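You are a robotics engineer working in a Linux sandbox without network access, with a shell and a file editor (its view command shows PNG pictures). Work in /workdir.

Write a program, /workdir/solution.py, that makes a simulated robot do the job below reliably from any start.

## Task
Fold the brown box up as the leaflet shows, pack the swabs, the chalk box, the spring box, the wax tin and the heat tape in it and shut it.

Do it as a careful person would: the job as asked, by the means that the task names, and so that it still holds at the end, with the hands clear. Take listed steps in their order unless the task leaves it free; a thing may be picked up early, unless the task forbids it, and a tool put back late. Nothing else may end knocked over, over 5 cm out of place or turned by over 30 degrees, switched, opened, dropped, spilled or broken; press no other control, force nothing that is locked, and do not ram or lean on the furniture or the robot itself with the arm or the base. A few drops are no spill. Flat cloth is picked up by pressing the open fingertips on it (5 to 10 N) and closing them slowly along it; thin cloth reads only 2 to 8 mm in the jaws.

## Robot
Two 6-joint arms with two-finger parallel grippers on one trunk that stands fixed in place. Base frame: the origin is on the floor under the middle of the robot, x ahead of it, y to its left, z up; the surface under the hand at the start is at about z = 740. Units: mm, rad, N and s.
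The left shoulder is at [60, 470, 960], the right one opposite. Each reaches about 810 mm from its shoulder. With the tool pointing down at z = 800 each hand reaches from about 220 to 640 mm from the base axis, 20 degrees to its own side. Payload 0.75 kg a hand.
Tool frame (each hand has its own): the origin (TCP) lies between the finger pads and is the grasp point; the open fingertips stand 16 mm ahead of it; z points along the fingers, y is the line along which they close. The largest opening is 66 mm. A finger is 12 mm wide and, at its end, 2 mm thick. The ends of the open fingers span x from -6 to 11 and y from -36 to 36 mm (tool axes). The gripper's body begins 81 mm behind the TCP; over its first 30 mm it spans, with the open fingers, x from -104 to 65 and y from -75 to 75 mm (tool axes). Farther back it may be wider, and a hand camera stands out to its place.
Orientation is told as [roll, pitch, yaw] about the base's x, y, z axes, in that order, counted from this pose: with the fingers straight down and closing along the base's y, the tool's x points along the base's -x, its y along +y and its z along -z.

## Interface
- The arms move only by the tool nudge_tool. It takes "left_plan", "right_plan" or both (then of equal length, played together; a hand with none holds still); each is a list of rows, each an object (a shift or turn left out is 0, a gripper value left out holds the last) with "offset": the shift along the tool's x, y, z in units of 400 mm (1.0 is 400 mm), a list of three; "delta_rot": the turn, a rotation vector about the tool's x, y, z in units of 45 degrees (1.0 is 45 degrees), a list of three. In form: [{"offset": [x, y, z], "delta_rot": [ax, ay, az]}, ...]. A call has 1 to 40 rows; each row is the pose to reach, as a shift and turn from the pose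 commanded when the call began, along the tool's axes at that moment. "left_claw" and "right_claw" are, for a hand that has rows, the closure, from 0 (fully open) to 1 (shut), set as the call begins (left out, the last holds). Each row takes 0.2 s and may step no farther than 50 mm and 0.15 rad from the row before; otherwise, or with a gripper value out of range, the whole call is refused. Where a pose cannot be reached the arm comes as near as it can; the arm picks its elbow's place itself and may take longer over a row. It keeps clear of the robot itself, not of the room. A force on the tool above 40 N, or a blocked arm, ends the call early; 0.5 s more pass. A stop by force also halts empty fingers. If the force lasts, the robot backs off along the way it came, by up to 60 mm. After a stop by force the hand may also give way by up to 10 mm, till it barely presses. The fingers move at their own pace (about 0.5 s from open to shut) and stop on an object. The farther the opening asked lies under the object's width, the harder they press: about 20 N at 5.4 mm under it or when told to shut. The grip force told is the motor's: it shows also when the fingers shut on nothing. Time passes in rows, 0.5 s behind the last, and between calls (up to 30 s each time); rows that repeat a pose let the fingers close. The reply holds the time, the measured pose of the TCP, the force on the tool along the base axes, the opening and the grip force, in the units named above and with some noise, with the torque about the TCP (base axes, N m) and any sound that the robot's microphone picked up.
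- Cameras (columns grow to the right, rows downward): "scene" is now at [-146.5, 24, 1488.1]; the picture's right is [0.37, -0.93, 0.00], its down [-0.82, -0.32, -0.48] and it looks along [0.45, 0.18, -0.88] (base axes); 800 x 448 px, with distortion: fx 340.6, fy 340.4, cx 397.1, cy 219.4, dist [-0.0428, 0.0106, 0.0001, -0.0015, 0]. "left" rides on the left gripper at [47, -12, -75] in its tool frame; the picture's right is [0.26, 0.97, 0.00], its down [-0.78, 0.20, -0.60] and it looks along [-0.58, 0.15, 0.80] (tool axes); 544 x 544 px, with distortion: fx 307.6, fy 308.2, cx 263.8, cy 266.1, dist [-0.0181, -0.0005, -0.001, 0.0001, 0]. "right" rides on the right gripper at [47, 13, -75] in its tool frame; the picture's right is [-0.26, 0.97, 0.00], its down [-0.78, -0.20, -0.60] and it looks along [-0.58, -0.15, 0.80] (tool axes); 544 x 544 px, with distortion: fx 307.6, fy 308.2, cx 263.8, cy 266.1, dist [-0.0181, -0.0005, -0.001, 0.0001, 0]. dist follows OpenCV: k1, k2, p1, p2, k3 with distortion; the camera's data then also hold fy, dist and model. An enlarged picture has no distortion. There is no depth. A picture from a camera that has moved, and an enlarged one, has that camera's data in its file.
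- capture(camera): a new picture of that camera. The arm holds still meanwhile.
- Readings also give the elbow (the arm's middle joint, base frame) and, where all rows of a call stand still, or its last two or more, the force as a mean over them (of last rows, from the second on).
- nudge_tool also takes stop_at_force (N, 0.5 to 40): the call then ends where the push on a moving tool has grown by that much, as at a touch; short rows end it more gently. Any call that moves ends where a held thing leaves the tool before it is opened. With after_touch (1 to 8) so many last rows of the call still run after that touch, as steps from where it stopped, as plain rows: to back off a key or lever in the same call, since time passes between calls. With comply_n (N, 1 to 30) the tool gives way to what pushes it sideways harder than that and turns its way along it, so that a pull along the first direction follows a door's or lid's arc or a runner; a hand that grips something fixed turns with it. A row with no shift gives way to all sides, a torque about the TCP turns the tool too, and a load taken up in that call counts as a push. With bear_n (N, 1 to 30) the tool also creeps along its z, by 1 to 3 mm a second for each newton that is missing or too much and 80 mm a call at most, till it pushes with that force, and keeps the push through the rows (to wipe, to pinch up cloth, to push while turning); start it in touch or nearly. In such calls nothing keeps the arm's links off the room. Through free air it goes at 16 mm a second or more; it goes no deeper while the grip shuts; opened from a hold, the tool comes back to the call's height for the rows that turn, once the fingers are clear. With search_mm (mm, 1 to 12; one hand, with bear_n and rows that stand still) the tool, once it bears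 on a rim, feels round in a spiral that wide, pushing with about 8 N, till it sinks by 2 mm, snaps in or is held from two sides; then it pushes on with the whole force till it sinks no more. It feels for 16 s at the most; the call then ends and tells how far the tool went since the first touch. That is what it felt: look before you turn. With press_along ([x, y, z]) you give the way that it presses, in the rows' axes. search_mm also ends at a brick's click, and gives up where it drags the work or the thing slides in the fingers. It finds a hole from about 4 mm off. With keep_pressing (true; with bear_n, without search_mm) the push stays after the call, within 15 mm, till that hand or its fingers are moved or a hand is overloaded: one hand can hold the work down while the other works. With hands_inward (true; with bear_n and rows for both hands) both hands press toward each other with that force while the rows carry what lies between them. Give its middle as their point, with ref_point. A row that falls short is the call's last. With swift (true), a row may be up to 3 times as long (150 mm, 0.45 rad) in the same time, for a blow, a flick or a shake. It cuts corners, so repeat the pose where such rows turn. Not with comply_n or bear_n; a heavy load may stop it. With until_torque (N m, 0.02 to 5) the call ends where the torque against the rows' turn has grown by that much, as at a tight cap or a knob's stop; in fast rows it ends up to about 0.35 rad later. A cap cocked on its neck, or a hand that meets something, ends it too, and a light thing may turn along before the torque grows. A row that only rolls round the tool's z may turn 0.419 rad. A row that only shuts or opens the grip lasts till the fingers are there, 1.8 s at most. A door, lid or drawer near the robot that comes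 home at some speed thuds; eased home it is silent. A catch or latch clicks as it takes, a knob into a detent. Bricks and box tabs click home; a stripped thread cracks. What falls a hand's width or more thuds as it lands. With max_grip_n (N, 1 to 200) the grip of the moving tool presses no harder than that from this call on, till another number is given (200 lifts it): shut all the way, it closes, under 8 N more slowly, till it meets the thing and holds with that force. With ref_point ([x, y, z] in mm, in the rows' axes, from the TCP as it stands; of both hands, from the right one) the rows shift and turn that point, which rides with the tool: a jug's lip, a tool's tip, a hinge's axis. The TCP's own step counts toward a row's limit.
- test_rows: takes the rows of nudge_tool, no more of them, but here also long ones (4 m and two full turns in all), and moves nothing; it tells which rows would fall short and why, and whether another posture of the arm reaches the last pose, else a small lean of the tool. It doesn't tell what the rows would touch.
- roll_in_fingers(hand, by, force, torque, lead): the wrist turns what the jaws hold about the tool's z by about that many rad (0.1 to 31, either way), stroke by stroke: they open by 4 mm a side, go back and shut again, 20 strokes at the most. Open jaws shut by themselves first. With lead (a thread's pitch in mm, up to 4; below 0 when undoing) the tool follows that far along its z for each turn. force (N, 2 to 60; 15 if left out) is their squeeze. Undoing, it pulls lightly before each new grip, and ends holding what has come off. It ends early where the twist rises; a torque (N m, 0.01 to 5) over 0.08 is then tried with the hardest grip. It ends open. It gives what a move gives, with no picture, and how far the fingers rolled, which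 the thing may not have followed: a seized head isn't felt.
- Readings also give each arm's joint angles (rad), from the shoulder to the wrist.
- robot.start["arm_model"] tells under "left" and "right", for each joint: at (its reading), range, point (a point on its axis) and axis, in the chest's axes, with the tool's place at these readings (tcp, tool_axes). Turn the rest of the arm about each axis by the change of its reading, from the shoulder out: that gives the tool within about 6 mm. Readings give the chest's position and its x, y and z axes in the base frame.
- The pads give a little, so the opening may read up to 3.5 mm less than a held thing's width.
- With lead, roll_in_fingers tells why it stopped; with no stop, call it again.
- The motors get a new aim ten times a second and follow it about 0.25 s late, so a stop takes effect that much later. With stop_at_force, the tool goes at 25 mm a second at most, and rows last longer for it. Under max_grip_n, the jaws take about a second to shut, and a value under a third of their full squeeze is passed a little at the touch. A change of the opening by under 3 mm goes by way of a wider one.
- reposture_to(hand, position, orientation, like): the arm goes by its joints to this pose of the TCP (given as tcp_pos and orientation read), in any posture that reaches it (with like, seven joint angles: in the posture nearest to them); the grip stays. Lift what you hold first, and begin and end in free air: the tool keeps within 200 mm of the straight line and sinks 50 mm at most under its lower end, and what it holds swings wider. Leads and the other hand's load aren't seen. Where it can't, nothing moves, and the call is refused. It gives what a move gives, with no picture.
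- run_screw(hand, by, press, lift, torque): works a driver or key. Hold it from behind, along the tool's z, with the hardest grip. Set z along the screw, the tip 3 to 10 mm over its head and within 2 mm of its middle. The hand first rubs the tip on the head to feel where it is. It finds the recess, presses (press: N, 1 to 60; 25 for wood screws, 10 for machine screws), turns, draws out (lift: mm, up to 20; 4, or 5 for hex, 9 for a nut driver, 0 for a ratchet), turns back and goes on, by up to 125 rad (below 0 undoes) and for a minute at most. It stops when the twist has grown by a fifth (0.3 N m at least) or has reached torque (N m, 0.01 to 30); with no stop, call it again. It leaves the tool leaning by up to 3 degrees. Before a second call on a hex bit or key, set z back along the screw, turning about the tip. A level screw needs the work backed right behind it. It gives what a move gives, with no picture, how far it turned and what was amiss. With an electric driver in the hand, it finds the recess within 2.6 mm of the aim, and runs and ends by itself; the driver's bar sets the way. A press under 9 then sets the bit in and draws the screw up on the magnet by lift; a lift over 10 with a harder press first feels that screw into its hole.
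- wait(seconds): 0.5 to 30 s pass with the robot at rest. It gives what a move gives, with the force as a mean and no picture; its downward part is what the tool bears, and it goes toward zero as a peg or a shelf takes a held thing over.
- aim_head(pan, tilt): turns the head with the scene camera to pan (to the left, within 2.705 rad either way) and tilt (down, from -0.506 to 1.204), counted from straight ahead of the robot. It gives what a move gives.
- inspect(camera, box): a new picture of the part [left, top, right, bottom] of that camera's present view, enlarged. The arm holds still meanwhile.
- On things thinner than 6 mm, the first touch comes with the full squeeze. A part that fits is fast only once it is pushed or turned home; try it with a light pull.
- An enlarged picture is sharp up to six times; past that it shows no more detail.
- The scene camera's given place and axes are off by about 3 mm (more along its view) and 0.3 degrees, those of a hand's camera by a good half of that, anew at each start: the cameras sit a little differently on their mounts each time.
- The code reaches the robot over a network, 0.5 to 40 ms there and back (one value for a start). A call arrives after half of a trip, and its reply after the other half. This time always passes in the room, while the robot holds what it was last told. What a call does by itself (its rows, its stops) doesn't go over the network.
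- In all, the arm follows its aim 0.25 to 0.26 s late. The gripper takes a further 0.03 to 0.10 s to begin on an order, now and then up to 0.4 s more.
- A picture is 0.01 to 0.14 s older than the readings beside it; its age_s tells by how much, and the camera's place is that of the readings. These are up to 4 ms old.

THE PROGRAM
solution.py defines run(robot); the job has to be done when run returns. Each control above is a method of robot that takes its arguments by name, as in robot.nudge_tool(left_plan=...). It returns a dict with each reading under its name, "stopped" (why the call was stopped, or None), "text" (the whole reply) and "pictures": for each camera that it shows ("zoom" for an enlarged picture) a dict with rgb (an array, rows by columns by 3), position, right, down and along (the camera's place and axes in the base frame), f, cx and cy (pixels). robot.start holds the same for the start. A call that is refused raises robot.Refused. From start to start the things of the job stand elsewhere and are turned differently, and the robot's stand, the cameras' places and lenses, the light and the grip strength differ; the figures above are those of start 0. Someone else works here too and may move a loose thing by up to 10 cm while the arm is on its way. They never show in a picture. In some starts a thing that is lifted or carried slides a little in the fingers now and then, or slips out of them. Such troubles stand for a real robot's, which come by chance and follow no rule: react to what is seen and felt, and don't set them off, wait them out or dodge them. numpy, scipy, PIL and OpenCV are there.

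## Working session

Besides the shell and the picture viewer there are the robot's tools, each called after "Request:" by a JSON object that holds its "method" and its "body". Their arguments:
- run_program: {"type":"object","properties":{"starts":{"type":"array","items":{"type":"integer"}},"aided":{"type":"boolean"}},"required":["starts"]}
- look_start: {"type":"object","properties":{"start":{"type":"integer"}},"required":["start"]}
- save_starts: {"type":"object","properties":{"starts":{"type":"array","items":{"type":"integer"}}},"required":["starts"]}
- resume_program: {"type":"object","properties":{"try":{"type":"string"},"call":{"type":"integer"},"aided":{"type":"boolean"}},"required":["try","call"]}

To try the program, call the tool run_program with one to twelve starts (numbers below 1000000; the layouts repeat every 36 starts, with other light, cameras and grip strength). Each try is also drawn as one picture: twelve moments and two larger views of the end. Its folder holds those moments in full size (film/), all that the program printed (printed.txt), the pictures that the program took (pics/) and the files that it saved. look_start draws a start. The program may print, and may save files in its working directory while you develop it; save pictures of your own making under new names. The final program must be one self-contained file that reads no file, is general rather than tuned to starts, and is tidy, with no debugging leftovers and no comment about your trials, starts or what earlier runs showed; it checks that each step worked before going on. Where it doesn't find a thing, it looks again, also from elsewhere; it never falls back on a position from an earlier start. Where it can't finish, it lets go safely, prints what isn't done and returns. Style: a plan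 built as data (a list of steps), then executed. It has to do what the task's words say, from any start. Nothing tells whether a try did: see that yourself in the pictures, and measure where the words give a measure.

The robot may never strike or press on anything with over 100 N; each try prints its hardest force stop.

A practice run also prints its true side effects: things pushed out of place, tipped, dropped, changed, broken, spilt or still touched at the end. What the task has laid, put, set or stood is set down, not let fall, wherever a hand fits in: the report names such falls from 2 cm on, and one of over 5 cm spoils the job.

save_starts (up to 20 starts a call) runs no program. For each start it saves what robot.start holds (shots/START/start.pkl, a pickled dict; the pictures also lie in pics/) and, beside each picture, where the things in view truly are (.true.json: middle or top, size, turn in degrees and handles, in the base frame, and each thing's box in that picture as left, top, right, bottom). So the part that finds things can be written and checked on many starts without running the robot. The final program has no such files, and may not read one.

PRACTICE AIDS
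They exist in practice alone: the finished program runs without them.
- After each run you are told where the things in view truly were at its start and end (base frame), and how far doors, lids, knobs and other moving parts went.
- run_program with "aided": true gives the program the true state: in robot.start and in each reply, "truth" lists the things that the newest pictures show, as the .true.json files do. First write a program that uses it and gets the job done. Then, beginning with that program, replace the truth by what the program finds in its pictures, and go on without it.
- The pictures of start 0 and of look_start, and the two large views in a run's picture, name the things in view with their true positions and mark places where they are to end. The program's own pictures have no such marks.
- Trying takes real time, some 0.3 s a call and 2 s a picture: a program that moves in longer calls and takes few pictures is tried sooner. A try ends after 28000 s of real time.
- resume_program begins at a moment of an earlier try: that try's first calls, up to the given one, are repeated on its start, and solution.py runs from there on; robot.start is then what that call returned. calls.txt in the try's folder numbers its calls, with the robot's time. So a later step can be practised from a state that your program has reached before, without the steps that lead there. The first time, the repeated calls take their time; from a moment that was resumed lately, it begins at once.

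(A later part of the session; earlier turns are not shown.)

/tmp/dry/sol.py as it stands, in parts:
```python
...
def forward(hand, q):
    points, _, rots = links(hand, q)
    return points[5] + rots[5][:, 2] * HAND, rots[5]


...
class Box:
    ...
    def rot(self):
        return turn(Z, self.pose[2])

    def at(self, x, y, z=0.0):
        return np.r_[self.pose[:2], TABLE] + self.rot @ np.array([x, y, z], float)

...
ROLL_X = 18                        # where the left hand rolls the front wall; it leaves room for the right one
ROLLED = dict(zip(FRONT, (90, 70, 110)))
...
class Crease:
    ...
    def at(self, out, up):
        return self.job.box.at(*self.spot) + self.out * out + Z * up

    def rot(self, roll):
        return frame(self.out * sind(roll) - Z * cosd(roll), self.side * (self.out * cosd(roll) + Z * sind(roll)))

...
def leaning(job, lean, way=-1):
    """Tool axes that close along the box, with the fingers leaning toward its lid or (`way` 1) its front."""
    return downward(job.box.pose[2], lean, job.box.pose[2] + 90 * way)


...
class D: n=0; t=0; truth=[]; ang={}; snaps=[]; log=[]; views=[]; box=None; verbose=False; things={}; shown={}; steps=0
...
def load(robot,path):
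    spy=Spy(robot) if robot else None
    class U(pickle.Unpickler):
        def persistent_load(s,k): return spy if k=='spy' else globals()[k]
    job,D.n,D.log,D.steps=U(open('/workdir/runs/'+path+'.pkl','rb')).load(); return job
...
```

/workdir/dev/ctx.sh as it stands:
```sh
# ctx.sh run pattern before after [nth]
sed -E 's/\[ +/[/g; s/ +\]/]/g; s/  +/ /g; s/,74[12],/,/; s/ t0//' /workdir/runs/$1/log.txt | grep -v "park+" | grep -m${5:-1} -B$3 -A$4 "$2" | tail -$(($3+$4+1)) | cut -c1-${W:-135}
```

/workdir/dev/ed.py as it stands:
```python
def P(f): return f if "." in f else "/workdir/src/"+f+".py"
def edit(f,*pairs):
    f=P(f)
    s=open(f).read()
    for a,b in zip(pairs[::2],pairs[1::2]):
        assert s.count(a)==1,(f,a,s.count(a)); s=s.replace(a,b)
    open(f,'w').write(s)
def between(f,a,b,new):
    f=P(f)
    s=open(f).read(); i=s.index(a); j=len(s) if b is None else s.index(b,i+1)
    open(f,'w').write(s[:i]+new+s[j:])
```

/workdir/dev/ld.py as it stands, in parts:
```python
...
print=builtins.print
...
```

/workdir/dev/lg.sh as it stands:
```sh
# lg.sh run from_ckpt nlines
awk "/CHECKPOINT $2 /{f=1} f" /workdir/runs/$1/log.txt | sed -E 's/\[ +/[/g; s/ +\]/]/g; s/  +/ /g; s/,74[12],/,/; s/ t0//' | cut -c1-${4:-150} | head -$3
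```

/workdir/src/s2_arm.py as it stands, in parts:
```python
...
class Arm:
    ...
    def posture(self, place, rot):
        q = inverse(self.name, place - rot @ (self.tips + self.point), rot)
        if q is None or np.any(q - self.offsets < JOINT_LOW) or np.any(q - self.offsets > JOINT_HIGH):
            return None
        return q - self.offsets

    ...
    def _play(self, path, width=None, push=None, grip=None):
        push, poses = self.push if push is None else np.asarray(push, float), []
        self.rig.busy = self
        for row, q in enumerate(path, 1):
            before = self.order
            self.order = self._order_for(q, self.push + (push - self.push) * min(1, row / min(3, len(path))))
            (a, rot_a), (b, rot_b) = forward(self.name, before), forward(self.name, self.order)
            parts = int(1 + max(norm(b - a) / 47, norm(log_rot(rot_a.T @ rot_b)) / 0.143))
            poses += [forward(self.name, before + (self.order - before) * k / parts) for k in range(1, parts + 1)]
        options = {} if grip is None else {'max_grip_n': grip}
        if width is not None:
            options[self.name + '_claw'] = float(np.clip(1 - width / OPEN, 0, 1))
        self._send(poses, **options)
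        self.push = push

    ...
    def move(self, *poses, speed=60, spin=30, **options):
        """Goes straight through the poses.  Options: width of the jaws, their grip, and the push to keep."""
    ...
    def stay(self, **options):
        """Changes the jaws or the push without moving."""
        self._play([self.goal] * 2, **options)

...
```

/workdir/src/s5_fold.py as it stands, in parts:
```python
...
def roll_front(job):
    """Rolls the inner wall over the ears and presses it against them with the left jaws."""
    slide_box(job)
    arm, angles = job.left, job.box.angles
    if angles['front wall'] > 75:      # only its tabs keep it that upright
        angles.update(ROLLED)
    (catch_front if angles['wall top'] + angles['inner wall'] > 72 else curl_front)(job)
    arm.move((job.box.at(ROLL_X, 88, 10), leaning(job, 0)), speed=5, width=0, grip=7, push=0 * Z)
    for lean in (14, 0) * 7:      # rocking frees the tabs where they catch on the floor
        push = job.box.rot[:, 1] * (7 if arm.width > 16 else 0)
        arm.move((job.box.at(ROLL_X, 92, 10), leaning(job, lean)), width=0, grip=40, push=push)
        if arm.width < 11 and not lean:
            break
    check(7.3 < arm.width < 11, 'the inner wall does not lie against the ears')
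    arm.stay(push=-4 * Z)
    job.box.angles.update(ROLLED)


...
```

Request:
{"method": "run_program", "body": {"starts": [27,29,30,31,32,33], "aided": true}}

```text
start 27: the program ran to its end; ended at 1001 s after 562 calls; force stops 0; side effects: none; picture: runs/087_start27/film.png
truly, at the start (base frame, mm): brown box middle [380.0, -340.0, 741.0], turned 172.0 degrees; swabs middle [564.0, 81.0, 750.0], turned 94.0 degrees; brown box inside top [380.0, -341.0, 743.0], turned 172.0 degrees; chalk box middle [489.0, -85.0, 749.0], turned -87.0 degrees; spring box middle [326.0, 101.0, 750.0], turned 171.0 degrees; wax tin middle [336.0, 14.0, 750.0], turned -29.0 degrees; heat tape middle [475.0, 4.0, 749.0], turned 161.0 degrees; brown box front wall middle [397.0, -220.0, 741.0], turned to -0.0 degrees (shut 90.0, open 0.0); brown box wall top middle [401.0, -193.0, 741.0], turned to -0.0 degrees (shut 90.0, open 0.0); brown box inner wall middle [405.0, -167.0, 741.0], turned to 0.0 degrees (shut 90.0, open 0.0); brown box right front ear middle [269.0, -200.0, 741.0], turned to -0.0 degrees (shut 90.0, open 0.0); brown box right side middle [251.0, -321.0, 741.0], turned to 0.0 degrees (shut 90.0, open 0.0); brown box left front ear middle [527.0, -237.0, 741.0], turned to -0.0 degrees (shut 90.0, open 0.0); brown box left side middle [509.0, -359.0, 741.0], turned to 0.0 degrees (shut 90.0, open 0.0); brown box back wall middle [363.0, -459.0, 741.0], turned to -0.0 degrees (shut 90.0, open 0.0); brown box right back ear middle [234.0, -440.0, 741.0], turned to 0.0 degrees (shut 90.0, open 0.0)
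truly, at the end (base frame, mm): brown box middle [382.0, -31.0, 741.0], turned -177.0 degrees; brown box inside top [382.0, -33.0, 743.0], turned -177.0 degrees; cross bar middle [352.0, 505.0, 749.0], turned 1.0 degrees; baby sleeve middle [371.0, 573.0, 746.0], turned -91.0 degrees; spacer block middle [525.0, 508.0, 751.0], turned -3.0 degrees; box leaflet middle [730.0, -373.0, 873.0], turned -106.0 degrees
truly, parts that move: brown box front wall turns from 90 (shut) to 0 (open) degrees: -0 at the start, -2.2 to 90.6 on the way, 89.4 at the end; brown box wall top turns from 90 (shut) to 0 (open) degrees: -0 at the start, -0.2 to 97.8 on the way, 88.3 at the end; brown box inner wall turns from 90 (shut) to 0 (open) degrees: 0 at the start, 0 to 109.5 on the way, 90.8 at the end; brown box right front ear turns from 90 (shut) to 0 (open) degrees: -0 at the start, -37.8 to 154.6 on the way, 89.6 at the end; brown box right side turns from 90 (shut) to 0 (open) degrees: 0 at the start, 0 to 150.9 on the way, 89.4 at the end; brown box left front ear turns from 90 (shut) to 0 (open) degrees: -0 at the start, -38.6 to 152.8 on the way, 89.6 at the end; brown box left side turns from 90 (shut) to 0 (open) degrees: 0 at the start, 0 to 151.5 on the way, 89.4 at the end; brown box back wall turns from 90 (shut) to 0 (open) degrees: -0 at the start, -0.6 to 30.7 on the way, 30.7 at the end
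Could not roll it over: the inner wall does not lie against the ears.
DONE B382,-31,741,3 t0

start 29: the program ran to its end; ended at 988 s after 552 calls; force stops 1, the hardest at 40 N; side effects: none; picture: runs/087_start29/film.png
truly, at the start (base frame, mm): brown box middle [375.0, -333.0, 741.0], turned -165.0 degrees; swabs middle [476.0, 87.0, 750.0], turned -160.0 degrees; brown box inside top [375.0, -334.0, 743.0], turned -165.0 degrees; chalk box middle [327.0, 246.0, 749.0], turned 66.0 degrees; spring box middle [574.0, -60.0, 750.0], turned 40.0 degrees; wax tin middle [353.0, 51.0, 750.0], turned 32.0 degrees; heat tape middle [486.0, -17.0, 749.0], turned -79.0 degrees; brown box front wall middle [343.0, -216.0, 741.0], turned to -0.0 degrees (shut 90.0, open 0.0); brown box wall top middle [336.0, -190.0, 741.0], turned to -0.0 degrees (shut 90.0, open 0.0); brown box inner wall middle [329.0, -164.0, 741.0], turned to 0.0 degrees (shut 90.0, open 0.0); brown box left side middle [501.0, -298.0, 741.0], turned to 0.0 degrees (shut 90.0, open 0.0); brown box left front ear middle [468.0, -180.0, 741.0], turned to -0.0 degrees (shut 90.0, open 0.0); brown box right side middle [248.0, -367.0, 741.0], turned to 0.0 degrees (shut 90.0, open 0.0); brown box right front ear middle [216.0, -249.0, 741.0], turned to -0.0 degrees (shut 90.0, open 0.0); brown box back wall middle [406.0, -449.0, 741.0], turned to -0.0 degrees (shut 90.0, open 0.0); brown box left back ear middle [532.0, -414.0, 741.0], turned to 0.0 degrees (shut 90.0, open 0.0)
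truly, at the end (base frame, mm): brown box middle [387.0, -36.0, 741.0], turned -180.0 degrees; brown box inside top [387.0, -37.0, 743.0], turned -180.0 degrees; cross bar middle [352.0, 555.0, 749.0], turned 1.0 degrees; baby sleeve middle [371.0, 623.0, 746.0], turned -91.0 degrees; spacer block middle [525.0, 558.0, 751.0], turned -3.0 degrees; brown box back wall middle [387.0, -132.0, 766.0], turned to 90.5 degrees (shut 90.0, open 0.0)
truly, parts that move: brown box front wall turns from 90 (shut) to 0 (open) degrees: -0 at the start, -2.5 to 90.6 on the way, 89.4 at the end; brown box wall top turns from 90 (shut) to 0 (open) degrees: -0 at the start, -0.2 to 97.9 on the way, 87.2 at the end; brown box inner wall turns from 90 (shut) to 0 (open) degrees: 0 at the start, 0 to 109.4 on the way, 91.9 at the end; brown box left side turns from 90 (shut) to 0 (open) degrees: 0 at the start, 0 to 150.8 on the way, 89 at the end; brown box left front ear turns from 90 (shut) to 0 (open) degrees: -0 at the start, -36.4 to 151 on the way, 89.6 at the end; brown box right side turns from 90 (shut) to 0 (open) degrees: 0 at the start, 0 to 155.2 on the way, 90.1 at the end; brown box right front ear turns from 90 (shut) to 0 (open) degrees: -0 at the start, -55.1 to 154.5 on the way, 89.6 at the end; brown box back wall turns from 90 (shut) to 0 (open) degrees: -0 at the start, -1.2 to 90.5 on the way, 90.5 at the end
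Could not slide the flat box into reach: a move ended early: stopped in row 4 (right hand): the force on the tool passed its limit at 40 N (the readin
DONE B387,-36,741,0 t0 BW=90

start 30: the program ran to its end; ended at 871 s after 485 calls; force stops 0; side effects: none; picture: runs/087_start30/film.png
truly, at the start (base frame, mm): brown box middle [436.0, -164.0, 741.0], turned 161.0 degrees; swabs middle [587.0, 183.0, 750.0], turned -162.0 degrees; brown box inside top [435.0, -166.0, 743.0], turned 161.0 degrees; chalk box middle [566.0, 85.0, 749.0], turned 154.0 degrees; spring box middle [487.0, 294.0, 750.0], turned -33.0 degrees; wax tin middle [320.0, 75.0, 750.0], turned 32.0 degrees; heat tape middle [385.0, 219.0, 749.0], turned -135.0 degrees; brown box right side middle [313.0, -121.0, 741.0], turned to 0.0 degrees (shut 90.0, open 0.0); brown box right front ear middle [353.0, -5.0, 741.0], turned to -0.0 degrees (shut 90.0, open 0.0); brown box right back ear middle [273.0, -234.0, 741.0], turned to 0.0 degrees (shut 90.0, open 0.0); brown box front wall middle [476.0, -50.0, 741.0], turned to -0.0 degrees (shut 90.0, open 0.0); brown box wall top middle [485.0, -24.0, 741.0], turned to -0.0 degrees (shut 90.0, open 0.0); brown box back wall middle [396.0, -278.0, 741.0], turned to -0.0 degrees (shut 90.0, open 0.0); brown box inner wall middle [494.0, 1.0, 741.0], turned to 0.0 degrees (shut 90.0, open 0.0); brown box left side middle [559.0, -208.0, 741.0], turned to 0.0 degrees (shut 90.0, open 0.0); brown box right lid wing middle [242.0, -350.0, 741.0], turned to 0.0 degrees (shut 90.0, open 0.0)
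truly, at the end (base frame, mm): brown box middle [381.0, -31.0, 741.0], turned 179.0 degrees; brown box inside top [381.0, -33.0, 743.0], turned 179.0 degrees; cross bar middle [402.0, 605.0, 749.0], turned 1.0 degrees; baby sleeve middle [421.0, 673.0, 746.0], turned -91.0 degrees; spacer block middle [575.0, 608.0, 751.0], turned -3.0 degrees; brown box back wall middle [380.0, -128.0, 766.0], turned to 90.4 degrees (shut 90.0, open 0.0)
truly, parts that move: brown box right side turns from 90 (shut) to 0 (open) degrees: 0 at the start, 0 to 152 on the way, 89.4 at the end; brown box right front ear turns from 90 (shut) to 0 (open) degrees: -0 at the start, -41.9 to 154.7 on the way, 89.6 at the end; brown box right back ear turns from 90 (shut) to 0 (open) degrees: 0 at the start, -42.4 to 155.1 on the way, 89.9 at the end; brown box front wall turns from 90 (shut) to 0 (open) degrees: -0 at the start, -2 to 90.5 on the way, 89.4 at the end; brown box wall top turns from 90 (shut) to 0 (open) degrees: -0 at the start, -0.2 to 97.7 on the way, 89.1 at the end; brown box back wall turns from 90 (shut) to 0 (open) degrees: -0 at the start, -1.1 to 90.4 on the way, 90.4 at the end; brown box inner wall turns from 90 (shut) to 0 (open) degrees: 0 at the start, 0 to 109.5 on the way, 90.1 at the end; brown box left side turns from 90 (shut) to 0 (open) degrees: 0 at the start, 0 to 150.3 on the way, 89.4 at the end
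DONE B381,-31,741,-1 t0 BW=90

start 31: the program ran to its end; ended at 1126 s after 612 calls; force stops 0; side effects: none; picture: runs/087_start31/film.png
truly, at the start (base frame, mm): brown box middle [371.0, -322.0, 741.0], turned 162.0 degrees; swabs middle [346.0, 186.0, 750.0], turned -153.0 degrees; brown box inside top [371.0, -324.0, 743.0], turned 162.0 degrees; chalk box middle [313.0, 92.0, 749.0], turned -12.0 degrees; spring box middle [360.0, -37.0, 750.0], turned -114.0 degrees; wax tin middle [400.0, 64.0, 750.0], turned 48.0 degrees; heat tape middle [462.0, -18.0, 749.0], turned -88.0 degrees; brown box front wall middle [409.0, -208.0, 741.0], turned to -0.0 degrees (shut 90.0, open 0.0); brown box wall top middle [418.0, -182.0, 741.0], turned to -0.0 degrees (shut 90.0, open 0.0); brown box inner wall middle [427.0, -156.0, 741.0], turned to 0.0 degrees (shut 90.0, open 0.0); brown box right side middle [247.0, -281.0, 741.0], turned to 0.0 degrees (shut 90.0, open 0.0); brown box left side middle [495.0, -364.0, 741.0], turned to 0.0 degrees (shut 90.0, open 0.0); brown box right front ear middle [286.0, -165.0, 741.0], turned to -0.0 degrees (shut 90.0, open 0.0); brown box left front ear middle [534.0, -248.0, 741.0], turned to -0.0 degrees (shut 90.0, open 0.0); brown box back wall middle [333.0, -437.0, 741.0], turned to -0.0 degrees (shut 90.0, open 0.0); brown box right back ear middle [209.0, -395.0, 741.0], turned to 0.0 degrees (shut 90.0, open 0.0)
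truly, at the end (base frame, mm): brown box middle [379.0, -34.0, 741.0], turned -179.0 degrees; brown box inside top [379.0, -36.0, 743.0], turned -179.0 degrees; cross bar middle [352.0, 505.0, 749.0], turned 1.0 degrees; baby sleeve middle [371.0, 573.0, 746.0], turned -91.0 degrees; spacer block middle [525.0, 508.0, 751.0], turned -3.0 degrees; brown box back wall middle [381.0, -131.0, 766.0], turned to 88.9 degrees (shut 90.0, open 0.0)
truly, parts that move: brown box front wall turns from 90 (shut) to 0 (open) degrees: -0 at the start, -1.2 to 90.6 on the way, 89.4 at the end; brown box wall top turns from 90 (shut) to 0 (open) degrees: -0 at the start, -0.2 to 98.1 on the way, 92.6 at the end; brown box inner wall turns from 90 (shut) to 0 (open) degrees: 0 at the start, 0 to 109 on the way, 86.5 at the end; brown box right side turns from 90 (shut) to 0 (open) degrees: 0 at the start, 0 to 152.6 on the way, 90.1 at the end; brown box left side turns from 90 (shut) to 0 (open) degrees: 0 at the start, 0 to 150.9 on the way, 89.4 at the end; brown box right front ear turns from 90 (shut) to 0 (open) degrees: -0 at the start, -45.9 to 155.4 on the way, 89.6 at the end; brown box left front ear turns from 90 (shut) to 0 (open) degrees: -0 at the start, -36.6 to 152.4 on the way, 89.6 at the end; brown box back wall turns from 90 (shut) to 0 (open) degrees: -0 at the start, -1.4 to 90.5 on the way, 88.9 at the end
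Could not fold in the far wing: the far wing springs back too far.
Could not shut the lid: a move ended early: out of reach.
Could not shut the lid: the wings do not go inside the side walls.
Could not shut the lid: the wings do not go inside the side walls.
Could not shut the lid: the wings do not go inside the side walls.
FAILED 25 shut the lid B379,-35,741,1 t0 nS=90 FW=89 WT=93 IW=86 nF=90 fF=90 lid=92 flap=102 nW=88

start 32: the program ran to its end; ended at 914 s after 499 calls; force stops 0; side effects: none; picture: runs/087_start32/film.png
truly, at the start (base frame, mm): brown box middle [445.0, -266.0, 741.0], turned -165.0 degrees; swabs middle [546.0, -11.0, 750.0], turned -32.0 degrees; brown box inside top [445.0, -268.0, 743.0], turned -165.0 degrees; chalk box middle [352.0, -4.0, 749.0], turned -174.0 degrees; spring box middle [365.0, 178.0, 750.0], turned 61.0 degrees; wax tin middle [304.0, 73.0, 750.0], turned -114.0 degrees; heat tape middle [537.0, 150.0, 749.0], turned 20.0 degrees; brown box right side middle [319.0, -300.0, 741.0], turned to 0.0 degrees (shut 90.0, open 0.0); brown box right front ear middle [287.0, -181.0, 741.0], turned to -0.0 degrees (shut 90.0, open 0.0); brown box front wall middle [414.0, -149.0, 741.0], turned to -0.0 degrees (shut 90.0, open 0.0); brown box wall top middle [407.0, -123.0, 741.0], turned to -0.0 degrees (shut 90.0, open 0.0); brown box right back ear middle [350.0, -416.0, 741.0], turned to 0.0 degrees (shut 90.0, open 0.0); brown box back wall middle [476.0, -383.0, 741.0], turned to -0.0 degrees (shut 90.0, open 0.0); brown box inner wall middle [400.0, -97.0, 741.0], turned to 0.0 degrees (shut 90.0, open 0.0); brown box left side middle [571.0, -233.0, 741.0], turned to 0.0 degrees (shut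 90.0, open 0.0); brown box left front ear middle [540.0, -114.0, 741.0], turned to -0.0 degrees (shut 90.0, open 0.0)
truly, at the end (base frame, mm): brown box middle [381.0, -28.0, 741.0], turned 178.0 degrees; brown box inside top [381.0, -29.0, 743.0], turned 178.0 degrees; cross bar middle [352.0, 555.0, 749.0], turned 1.0 degrees; baby sleeve middle [371.0, 623.0, 746.0], turned -91.0 degrees; spacer block middle [525.0, 558.0, 751.0], turned -3.0 degrees
truly, parts that move: brown box right side turns from 90 (shut) to 0 (open) degrees: 0 at the start, 0 to 151.1 on the way, 89.4 at the end; brown box right front ear turns from 90 (shut) to 0 (open) degrees: -0 at the start, -38.7 to 154.3 on the way, 89.6 at the end; brown box front wall turns from 90 (shut) to 0 (open) degrees: -0 at the start, -3.2 to 90.6 on the way, 89.4 at the end; brown box wall top turns from 90 (shut) to 0 (open) degrees: -0 at the start, -0.2 to 97.8 on the way, 90.1 at the end; brown box right back ear turns from 90 (shut) to 0 (open) degrees: 0 at the start, -39.2 to 154.1 on the way, 89.9 at the end; brown box back wall turns from 90 (shut) to 0 (open) degrees: -0 at the start, -1.5 to 25.8 on the way, 25.2 at the end; brown box inner wall turns from 90 (shut) to 0 (open) degrees: 0 at the start, 0 to 108.9 on the way, 89 at the end; brown box left side turns from 90 (shut) to 0 (open) degrees: 0 at the start, 0 to 150.6 on the way, 89.4 at the end
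DONE B381,-28,741,-2 t0

start 33: the program ran to its end; ended at 890 s after 506 calls; force stops 0; side effects: none; picture: runs/087_start33/film.png
truly, at the start (base frame, mm): brown box middle [350.0, -278.0, 741.0], turned 179.0 degrees; swabs middle [410.0, 120.0, 750.0], turned 141.0 degrees; brown box inside top [350.0, -280.0, 743.0], turned 179.0 degrees; chalk box middle [523.0, 146.0, 749.0], turned -57.0 degrees; spring box middle [485.0, -4.0, 750.0], turned -177.0 degrees; wax tin middle [325.0, -12.0, 750.0], turned 101.0 degrees; heat tape middle [280.0, 134.0, 749.0], turned -117.0 degrees; brown box front wall middle [351.0, -157.0, 741.0], turned to -0.0 degrees (shut 90.0, open 0.0); brown box wall top middle [352.0, -130.0, 741.0], turned to -0.0 degrees (shut 90.0, open 0.0); brown box inner wall middle [352.0, -103.0, 741.0], turned to 0.0 degrees (shut 90.0, open 0.0); brown box left front ear middle [482.0, -157.0, 741.0], turned to -0.0 degrees (shut 90.0, open 0.0); brown box left side middle [481.0, -279.0, 741.0], turned to 0.0 degrees (shut 90.0, open 0.0); brown box right front ear middle [221.0, -154.0, 741.0], turned to -0.0 degrees (shut 90.0, open 0.0); brown box right side middle [219.0, -277.0, 741.0], turned to 0.0 degrees (shut 90.0, open 0.0); brown box back wall middle [349.0, -399.0, 741.0], turned to -0.0 degrees (shut 90.0, open 0.0); brown box left back ear middle [479.0, -399.0, 741.0], turned to 0.0 degrees (shut 90.0, open 0.0)
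truly, at the end (base frame, mm): brown box middle [374.0, -28.0, 741.0], turned 178.0 degrees; brown box inside top [374.0, -30.0, 743.0], turned 178.0 degrees; cross bar middle [352.0, 505.0, 749.0], turned 1.0 degrees; baby sleeve middle [371.0, 573.0, 746.0], turned -91.0 degrees; spacer block middle [525.0, 508.0, 751.0], turned -3.0 degrees; box leaflet middle [739.0, -364.0, 873.0], turned -97.0 degrees
truly, parts that move: brown box front wall turns from 90 (shut) to 0 (open) degrees: -0 at the start, -2.7 to 90.5 on the way, 89.4 at the end; brown box wall top turns from 90 (shut) to 0 (open) degrees: -0 at the start, -0.2 to 97.9 on the way, 90.9 at the end; brown box inner wall turns from 90 (shut) to 0 (open) degrees: 0 at the start, 0 to 109.4 on the way, 88.3 at the end; brown box left front ear turns from 90 (shut) to 0 (open) degrees: -0 at the start, -34.6 to 150.8 on the way, 89.6 at the end; brown box left side turns from 90 (shut) to 0 (open) degrees: 0 at the start, 0 to 150.4 on the way, 89.3 at the end; brown box right front ear turns from 90 (shut) to 0 (open) degrees: -0 at the start, -43.7 to 154.4 on the way, 89.6 at the end; brown box right side turns from 90 (shut) to 0 (open) degrees: 0 at the start, 0 to 152.5 on the way, 89.4 at the end; brown box back wall turns from 90 (shut) to 0 (open) degrees: -0 at the start, -1.1 to 26.8 on the way, 26.6 at the end
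DONE B374,-28,741,-2 t0
```

```bash
cd /workdir; sh dev/lg.sh 087_start31 c25 75 175 | grep -v "park+\|draw_back" | head -48; echo; sh dev/ctx.sh 087_start29 "passed its limit" 4 2 | cut -c1-150; echo; sh dev/ctx.sh 087_start27 "does not lie ag" 17 1 | cut -c1-150
```

```text
CHECKPOINT c25 530 928 B381,-43,0 nS=90 fS=89 FW=89 BW=26 WT=86 IW=93 nF=90 fF=90 nB=90
531 932 hover+3 l e [-0.7 -0.6 -0.1] z99.9 w 66.1 F [10 -6 -6] B381,-43,0 
533 932 track [381.4 -39.5 -0.2] bw=24/nan l=3/nan [411 37] [61 38] | B381,-43,0 
534 935 shut_lid+19 l e [1.4 0.2 -0.] z58.0 w 66.1 F [-6 6 5] B381,-43,0 
535 936 shut_lid+19 l e [0.9 0.8 1.5] z54.5 w 66.1 F [3 -3 22] B381,-43,0 WT=87 IW=92
536 937 shut_lid+20 l e [-0.1 -0.1 0.] z54.5 w 66.1 F [-1 0 15] B381,-43,0 
537 942 shut_lid+24 r e [1. 0.2 -0.5] z84.8 w 66.1 F [3 -1 4] o15 B381,-43,0 
538 944 shut_lid+25 r e [0.4 -0.2 0.4] z46.4 w 66.1 F [3 -2 4] o15 B381,-43,0 
539 949 shut_lid+26 r e [1.4 0.2 0.3] z190.1 w 66.1 F [-4 -9 1] o15 B381,-43,0 lid=10
540 954 shut_lid+27 r e [1.9 -2.4 -0.4] z130.7 w 66.1 F [-7 -10 5] o14 B381,-42,0 lid=56 nW=97
541 956 shut_lid+30 r e [2.8 -1.6 0.6] z129.3 w 66.1 F [-7 -8 3] o16 B381,-42,0 nW=88
542 959 shut_lid+31 l e [0.8 -2.3 -4.8] z95.2 w 66.1 F [9 -6 -7] B380,-37,1 
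543 962 shut_lid+33 r e [-0.8 -2.6 -4.5] z64.1 w 66.1 F [-3 -7 5] B380,-37,1 lid=85
544 963 shut_lid+33 r e [-0.8 -0. -2.1] z49.1 w 66.1 F [-2 -6 5] B380,-36,1 lid=92
546 974 shut_lid+36 r e [-1.7 -0.8 -2.1] z120.2 w 66.1 F [6 8 -7] B379,-36,1 
!! 547 None ["right hand out of reach, approached as far as the arm can: row 9 (row 9: the arm can't take that pose from this posture; short by 38.0 mm and 0.122 rad)"]
Could not shut the lid: a move ended early: out of reach.
556 993 track [381.2 -34.3 0.6] bw=90/90 l=89/nan [240 14] | B379,-36,1 
557 999 hover+3 l e [-1.5 0.1 -2.6] z97.4 w 66.1 F [-2 1 4] B379,-36,1 
559 999 track [380.8 -33.4 0.8] bw=91/nan l=88/92 [236 15] [72 25] | B379,-36,1 
560 1002 shut_lid+19 l e [0.7 0.5 1.5] z59.5 w 66.1 F [-6 6 5] B379,-36,1 
561 1002 shut_lid+19 l e [0.9 -0.8 -0.2] z57.8 w 66.1 F [-7 6 3] B379,-36,1 
562 1004 shut_lid+19 l e [-0.4 -0.9 -0.8] z52.2 w 66.1 F [4 -4 21] B379,-36,1 WT=91 IW=88
563 1005 shut_lid+20 l e [-0. -0.1 0.1] z52.2 w 66.1 F [2 -2 17] B379,-36,1 
564 1009 shut_lid+24 r e [0.2 -1.1 0.4] z123.1 w 66.1 F [2 1 5] o17 B379,-36,1 
565 1012 shut_lid+25 r e [0.5 -0.4 0.4] z73.6 w 66.1 F [-4 -7 4] o17 B379,-36,1 
566 1013 shut_lid+26 r e [0.8 -0.2 0.] z53.8 w 66.1 F [-3 -6 5] o16 B379,-36,1 
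568 1023 shut_lid+27 r e [13.1 -5.5 3.5] z126.8 w 66.1 F [-3 -6 5] o16 B379,-36,1 
Could not shut the lid: the wings do not go inside the side walls.
576 1039 track [380.6 -32.9 0.7] bw=89/90 l=90/nan [238 15] | B379,-35,1 
577 1045 hover+3 l e [-0.6 0.3 -1.8] z98.2 w 66.1 F [3 1 4] B379,-35,1 
579 1045 track [380. -31.6 0.9] bw=90/nan l=89/92 [237 16] [72 24] | B379,-35,1 
580 1047 shut_lid+19 l e [-0. 1.4 0.6] z58.6 w 66.1 F [-6 6 5] B379,-35,1 
581 1049 shut_lid+19 l e [-0.4 1.4 0.8] z53.8 w 66.1 F [1 0 24] B379,-35,1 
582 1050 shut_lid+20 l e [-0.1 0.2 0.1] z54.0 w 66.1 F [4 -3 15] B379,-35,1 
583 1054 shut_lid+24 r e [0.8 0.6 -1.1] z121.4 w 66.1 F [2 1 5] o14 B379,-35,1 
584 1056 shut_lid+25 r e [1.5 1.3 1.7] z74.7 w 66.1 F [-3 -8 5] o16 B379,-35,1 
585 1057 shut_lid+25 r e [0.5 -0.4 -0.8] z72.3 w 66.1 F [0 0 2] o16 B379,-35,1 
586 1058 shut_lid+26 r e [0.9 2.4 3.9] z57.5 w 66.1 F [-4 -6 5] o16 B379,-35,1 
588 1068 shut_lid+27 r e [12.7 -4.9 5.5] z128.6 w 66.1 F [-4 -6 4] o17 B379,-35,1 
Could not shut the lid: the wings do not go inside the side walls.
595 1083 track [380.9 -34.6 1.] bw=91/89 l=90/nan [235 15] | B379,-35,1 
596 1088 hover+3 l e [-1.6 1.1 -2.2] z97.8 w 66.1 F [0 2 3] B379,-35,1 
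598 1088 track [380.4 -31.5 1.] bw=89/nan l=90/92 [237 17] [63 27] | B379,-35,1 
599 1091 shut_lid+19 l e [-0.4 -0. 0.8] z58.8 w 66.1 F [-7 6 5] B379,-35,1 
600 1092 shut_lid+19 l e [-0.6 0.6 0.9] z53.9 w 65.9 F [-1 0 23] B379,-35,1 
601 1093 shut_lid+20 l e [-0. 0.2 0.1] z54.0 w 65.9 F [2 -1 13] B379,-35,1 
602 1097 shut_lid+24 r e [-1.7 1.4 0.4] z122.6 w 66.1 F [1 2 5] o14 B379,-35,1 

104 170 track [373.4 -332. 15.2] [374 9] [104 2] | B375,-333,15 
105 172 pin+12 r e [-1. 0.4 -0.1] z6.9 w 66.0 F [2 0 4] B375,-333,15 
106 174 pin+12 r e [-2.3 -0.1 1.] z3.0 w 66.0 F [-5 -1 23] B375,-333,15 
107 175 pin+12 r e [-0. -0. 0.] z3.0 w 66.0 F [3 1 20] B375,-333,15 
!! 108 stopped in row 4 (right hand): the force on the tool passed its limit at 40 N (the reading []
108 176 slide_blank+8 r e [0. 0. 0.] z3.4 w 65.6 F [6 3 2] B378,-325,15 
Could not slide the flat box into reach: a move ended early: stopped in row 4 (right hand): the force on the tool passed its limit at 4

307 547 curl_front+15 l e [2.6 0.3 1.5] z44.3 w 49.9 F [-7 10 7] o17 B384,-37,3 WT=91 IW=12 fF=92
308 549 curl_front+17 l e [-2.7 -3.3 -1.9] z12.4 w 51.5 F [-5 2 7] o15 B384,-37,3 WT=98 IW=58
309 553 roll_front+7 l e [-3.3 -1.7 3.9] z13.9 w 23.4 F [-14 17 8] o16 B384,-37,3 FW=89 IW=62 fF=90
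310 555 roll_front+10 l e [-3.3 -4.4 5.9] z15.9 w 20.7 F [5 -14 -3] o17 B384,-37,3 WT=95 IW=64
311 557 roll_front+10 l e [-2.3 -4.8 7.8] z17.8 w 20.7 F [-13 7 13] o16 B384,-37,3 
312 558 roll_front+10 l e [-2.7 -3.6 9.1] z19.1 w 19.1 F [6 -15 1] o17 B384,-37,3 WT=94 IW=66
313 560 roll_front+10 l e [-1.7 -4.3 8.4] z18.4 w 19.9 F [-12 5 11] o16 B384,-37,3 
314 562 roll_front+10 l e [-2.1 -3.4 9.2] z19.2 w 19.1 F [5 -13 3] o16 B384,-37,3 IW=68
315 563 roll_front+10 l e [-1.1 -4.1 8.5] z18.5 w 19.5 F [-13 6 11] o16 B384,-37,3 
316 565 roll_front+10 l e [-1.4 -2.6 7.1] z17.1 w 17.6 F [6 -14 -2] o17 B384,-37,3 WT=84 IW=80
317 566 roll_front+10 l e [-0.8 -2.9 8.5] z18.5 w 17.2 F [-12 6 11] o16 B384,-37,3 
318 568 roll_front+10 l e [-1.2 -1.1 7.3] z17.3 w 14.0 F [8 -14 0] o16 B384,-37,3 WT=73 IW=98
319 569 roll_front+10 l e [-0.4 -1.3 6.2] z16.2 w 13.7 F [-13 17 11] o17 B384,-37,3 
320 571 roll_front+10 l e [-0.5 -1. 5.1] z15.1 w 13.7 F [9 -10 -2] o18 B384,-37,3 WT=70 IW=104
321 572 roll_front+10 l e [-0.1 -0.4 4.] z14.0 w 11.7 F [-12 15 7] o17 B384,-37,3 
322 574 roll_front+10 l e [-0.2 -0.9 2.9] z12.9 w 13.7 F [12 -12 -3] o17 B384,-37,3 
323 575 roll_front+10 l e [-0.1 -0.1 2.] z12.0 w 11.3 F [-11 14 5] o17 B384,-37,3 
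Could not roll it over: the inner wall does not lie against the ears.
324 577 draw_back+5 l e [-0.1 1.3 -2.5] z12.4 w 8.6 F [4 -4 -12] o18 B384,-37,3 IW=110
```

```bash
cd /workdir; for r in runs/08[4-7]_*; do echo ${r#runs/} $(grep -E "roll_front\+" $r/log.txt | sed -E 's/.* z([0-9]+)\.. w ([0-9.]+) .*/\2/' | tr '\n' ' '); done; cd dev; cat > t1x.py <<'E'
from ld import *
j=load(None,'087_start31/fail')
for e in D.log:
    if e[0] in (544,546,547): print(e[0],np.degrees(e[2]),np.degrees(e[4]))
E
python t1x.py
```

```text
084_start14 21.3 13.2 8.1 8.1 8.4 14.0 8.4 8.4
084_start15 22.0 23.1 16.1
084_start16 20.2 13.2 8.2 8.2 8.4 8.0 13.8 8.0 8.2
084_start17 20.6 13.4 9.4 8.2 8.2 14.1 8.3 8.3 8.2 14.1 8.2 8.2
084_start18 21.3 13.3 11.2 13.7 8.2 8.2 8.2 14.2 8.2 8.2
084_start19 22.0 18.6 19.5 13.3 11.2 13.6 8.4 8.4 8.4 14.3 8.4 8.4
085_start15 34.6 20.6 20.3 16.1 16.4 15.0 14.7 14.3 13.6 13.6 8.4 8.4
085_start19 33.5 19.2 18.9 13.3 12.1 13.6 8.4 8.4
085_start20 33.8 13.3 8.4 8.4
085_start21 33.6 13.7 9.6 9.3
085_start22 34.5 17.5 13.6 13.8 8.3 8.3
085_start23 28.5 13.7 10.5 8.2
086_start22 23.7 13.6 8.5 8.3
086_start24 22.8 13.2 11.5 13.4 8.4 8.4
086_start25 23.0 13.3 10.5 8.5
086_start26 23.1 14.1 13.4 13.2 9.4 9.2
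086_start27
086_start28 23.7 18.6 18.7 13.9 12.7 13.7 12.0 14.0 9.4 8.5
087_start27 23.4 20.7 20.7 19.1 19.9 19.1 19.5 17.6 17.2 14.0 13.7 13.7 11.7 13.7 11.3 16.8 14.0 8.6 8.6
087_start29 23.2 14.8 14.0 13.2 10.8 9.6
087_start30 24.6 15.0 14.7 13.4 9.3 9.3
087_start31 23.4 13.1 10.6 9.7
087_start32 23.4 13.3 9.8 8.0
087_start33 23.0 13.4 10.6 8.3
544 [  51.7   33.6  103.9 -105.1  -30.2   82. ] [  51.9   33.4  103.8 -104.9  -30.1   82.5]
546 [  49.3   22.7  105.8 -119.1  -37.4   94.5] [  49.1   20.6  106.2 -118.7  -37.3   94.1]
547 [ 34.4  13.  104.3 -93.3  -0.1  75.6] [ 34.5  11.4 103.7 -93.2  -0.   75.7]
```

```bash
cd /workdir/dev; cat > t2x.py <<'E'
from ed import *
edit('s2_arm',
"""            poses += [forward(self.name, before + (self.order - before) * k / parts) for k in range(1, parts + 1)]
""","""            for posture in np.linspace(before, self.order, parts + 1)[1:]:
                posture[4] = np.copysign(max(abs(posture[4]), 0.012), posture[4])      # a dead straight wrist locks
                poses.append(forward(self.name, posture))
""")
edit('s5_fold',
"""    for lean in (14, 0) * 7:      # rocking frees the tabs where they catch on the floor
        push = job.box.rot[:, 1] * (7 if arm.width > 16 else 0)
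        arm.move((job.box.at(ROLL_X, 92, 10), leaning(job, lean)), width=0, grip=40, push=push)
""","""    for lean in (14, 0) * 10:      # rocking frees the tabs where they catch on the floor
        height, pull = (10, 7) if arm.width > 16 else (16, 0)
        arm.move((job.box.at(ROLL_X, 92, height), leaning(job, lean)), width=0, grip=40, push=pull * job.box.rot[:, 1])
""",
"    arm.stay(push=-4 * Z)\n    job.box.angles.update(ROLLED)","    arm.move((job.box.at(ROLL_X, 92, 11), leaning(job, 0)), push=-4 * Z)\n    job.box.angles.update(ROLLED)")
E
python t2x.py; cd ..; for r in runs/08[4-7]_*; do echo ${r#runs/} $(grep -E "shut_lid\+(27|30|31|33|36)" $r/log.txt | head -6 | sed -E 's/.* e (\[[^]]*\]).* B([-0-9,]+) (t[0-9]+)?(.*)/\2 \4;/' | tr '\n' ' ') $(grep "track.*bw=" $r/log.txt | tail -1 | grep -o "bw=[^[]*"); done
```

```text
084_start14 380,-38,742,0 lid=56 nW=100; 380,-38,741,0 nW=87; 378,-31,741,0 ; 378,-31,741,0 lid=88; 378,-29,741,0 lid=92; 378,-29,741,0 ; bw=91/nan l=88/92
084_start15
084_start16 386,-49,741,-1 lid=55 nW=97; 386,-49,741,-1 nW=87; 383,-39,741,-1 ; 383,-39,741,-1 lid=85; 383,-39,741,-1 lid=92; 383,-39,741,-1 ; bw=91/nan l=88/92
084_start17 381,-37,742,0 lid=54 nW=101; 381,-36,741,0 nW=88; 379,-27,741,0 ; 379,-27,741,0 lid=85; 379,-26,741,0 lid=92; 379,-25,741,0 ; bw=91/nan l=90/92
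084_start18 375,-47,742,0 lid=54 nW=98; 375,-47,741,0 nW=87; 373,-36,741,0 ; 373,-36,741,0 lid=86; 373,-35,741,0 lid=92; 373,-35,741,0 ; bw=92/nan l=92/92
084_start19 371,-34,742,0 lid=55 nW=100; 370,-34,741,0 nW=87; 367,-22,741,0 ; 367,-22,741,0 lid=86; 368,-21,741,0 lid=92; 368,-20,741,0 ; bw=91/nan l=87/92
085_start15 386,-48,741,1 lid=55 nW=101; 386,-48,741,1 nW=88; 383,-38,741,1 ; 383,-38,741,1 lid=84; 383,-38,741,1 lid=92; 383,-38,741,0 ; bw=91/nan l=88/92
085_start19 375,-33,742,0 lid=55 nW=100; 375,-33,741,0 nW=87; 371,-23,741,0 ; 371,-23,741,0 lid=86; 371,-23,741,0 lid=92; 370,-23,741,0 ; bw=112/nan l=74/92
085_start20 383,-36,742,1 lid=55 nW=100; 383,-36,741,1 nW=88; 381,-29,741,3 ; 381,-29,741,3 lid=85; 381,-28,741,3 lid=92; 380,-28,741,3 ; bw=92/nan l=87/92
085_start21 378,-27,741,1 lid=54 nW=103; 378,-27,741,1 nW=88; 375,-18,741,1 ; 375,-18,741,1 lid=86; 375,-16,741,1 lid=92; 375,-16,741,1 ; bw=92/nan l=90/92
085_start22 bw=31/nan l=-3/-2 f=3/1 fw=1/0
085_start23 386,-32,741,-1 lid=55 nW=101; 386,-32,741,-1 nW=88; 383,-26,741,-1 ; 383,-26,741,-1 lid=85; 383,-26,741,-1 lid=92; 384,-25,741,-1 ; bw=92/nan l=90/92
086_start22 384,-30,741,2 lid=54 nW=98; 384,-30,741,2 nW=88; 381,-21,741,2 ; 381,-21,741,2 lid=86; 381,-21,741,2 lid=92; 381,-20,741,2 ; bw=91/nan l=93/92
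086_start24 380,-46,742,0 lid=55 nW=102; 380,-46,741,0 nW=88; 377,-37,741,0 ; 377,-37,741,0 lid=85; 377,-37,741,0 lid=91; 377,-37,741,0 ; bw=91/nan l=88/91
086_start25 381,-33,741,3 lid=54 nW=93; 381,-33,741,3 nW=88; 377,-22,741,3 ; 377,-22,741,3 lid=85; 377,-22,741,3 lid=92; 377,-22,741,3 ; bw=91/nan l=90/92
086_start26 385,-41,742,1 lid=55 nW=101; 384,-41,741,1 nW=87; 383,-35,741,2 ; 383,-35,741,2 lid=85; 382,-35,741,2 lid=92; 383,-35,741,2 ; bw=91/nan l=88/92
086_start27
086_start28 385,-39,742,0 lid=55 nW=93; 385,-39,741,0 nW=88; 380,-27,741,0 lid=53; 380,-27,741,0 lid=86; 380,-27,741,0 lid=92; 380,-27,741,0 ; bw=91/nan l=93/92
087_start27 383,-35,741,2 lid=55 nW=96; 383,-35,741,2 nW=87; 382,-31,741,3 ; 382,-31,741,3 lid=86; 382,-31,741,3 lid=92; 382,-31,741,3 ; bw=90/nan l=89/92
087_start29 388,-45,743,0 lid=55 nW=100; 388,-45,741,0 nW=88; 386,-39,741,1 ; 386,-39,741,1 lid=86; 387,-37,741,0 lid=92; 387,-36,741,0 ; bw=90/nan l=90/92
087_start30 383,-41,742,0 lid=55 nW=101; 383,-41,741,0 nW=87; 381,-32,741,0 ; 381,-32,741,0 lid=86; 381,-32,741,-1 lid=92; 381,-31,741,-1 ; bw=91/nan l=87/92
087_start31 381,-42,742,0 lid=56 nW=97; 381,-42,741,0 nW=88; 380,-37,741,1 ; 380,-37,741,1 lid=85; 380,-36,741,1 lid=92; 379,-36,741,1 ; bw=89/nan l=90/92
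087_start32 383,-38,742,-2 lid=54 nW=102; 383,-38,741,-2 nW=87; 381,-28,741,-2 ; 381,-28,741,-2 lid=85; 381,-28,741,-2 lid=92; 381,-28,741,-2 ; bw=91/nan l=90/92
087_start33 377,-38,742,-2 lid=54 nW=103; 377,-38,741,-2 nW=87; 374,-28,741,-2 ; 374,-28,741,-2 lid=84; 374,-28,741,-2 lid=91; 374,-28,741,-2 ; bw=91/nan l=90/91
```

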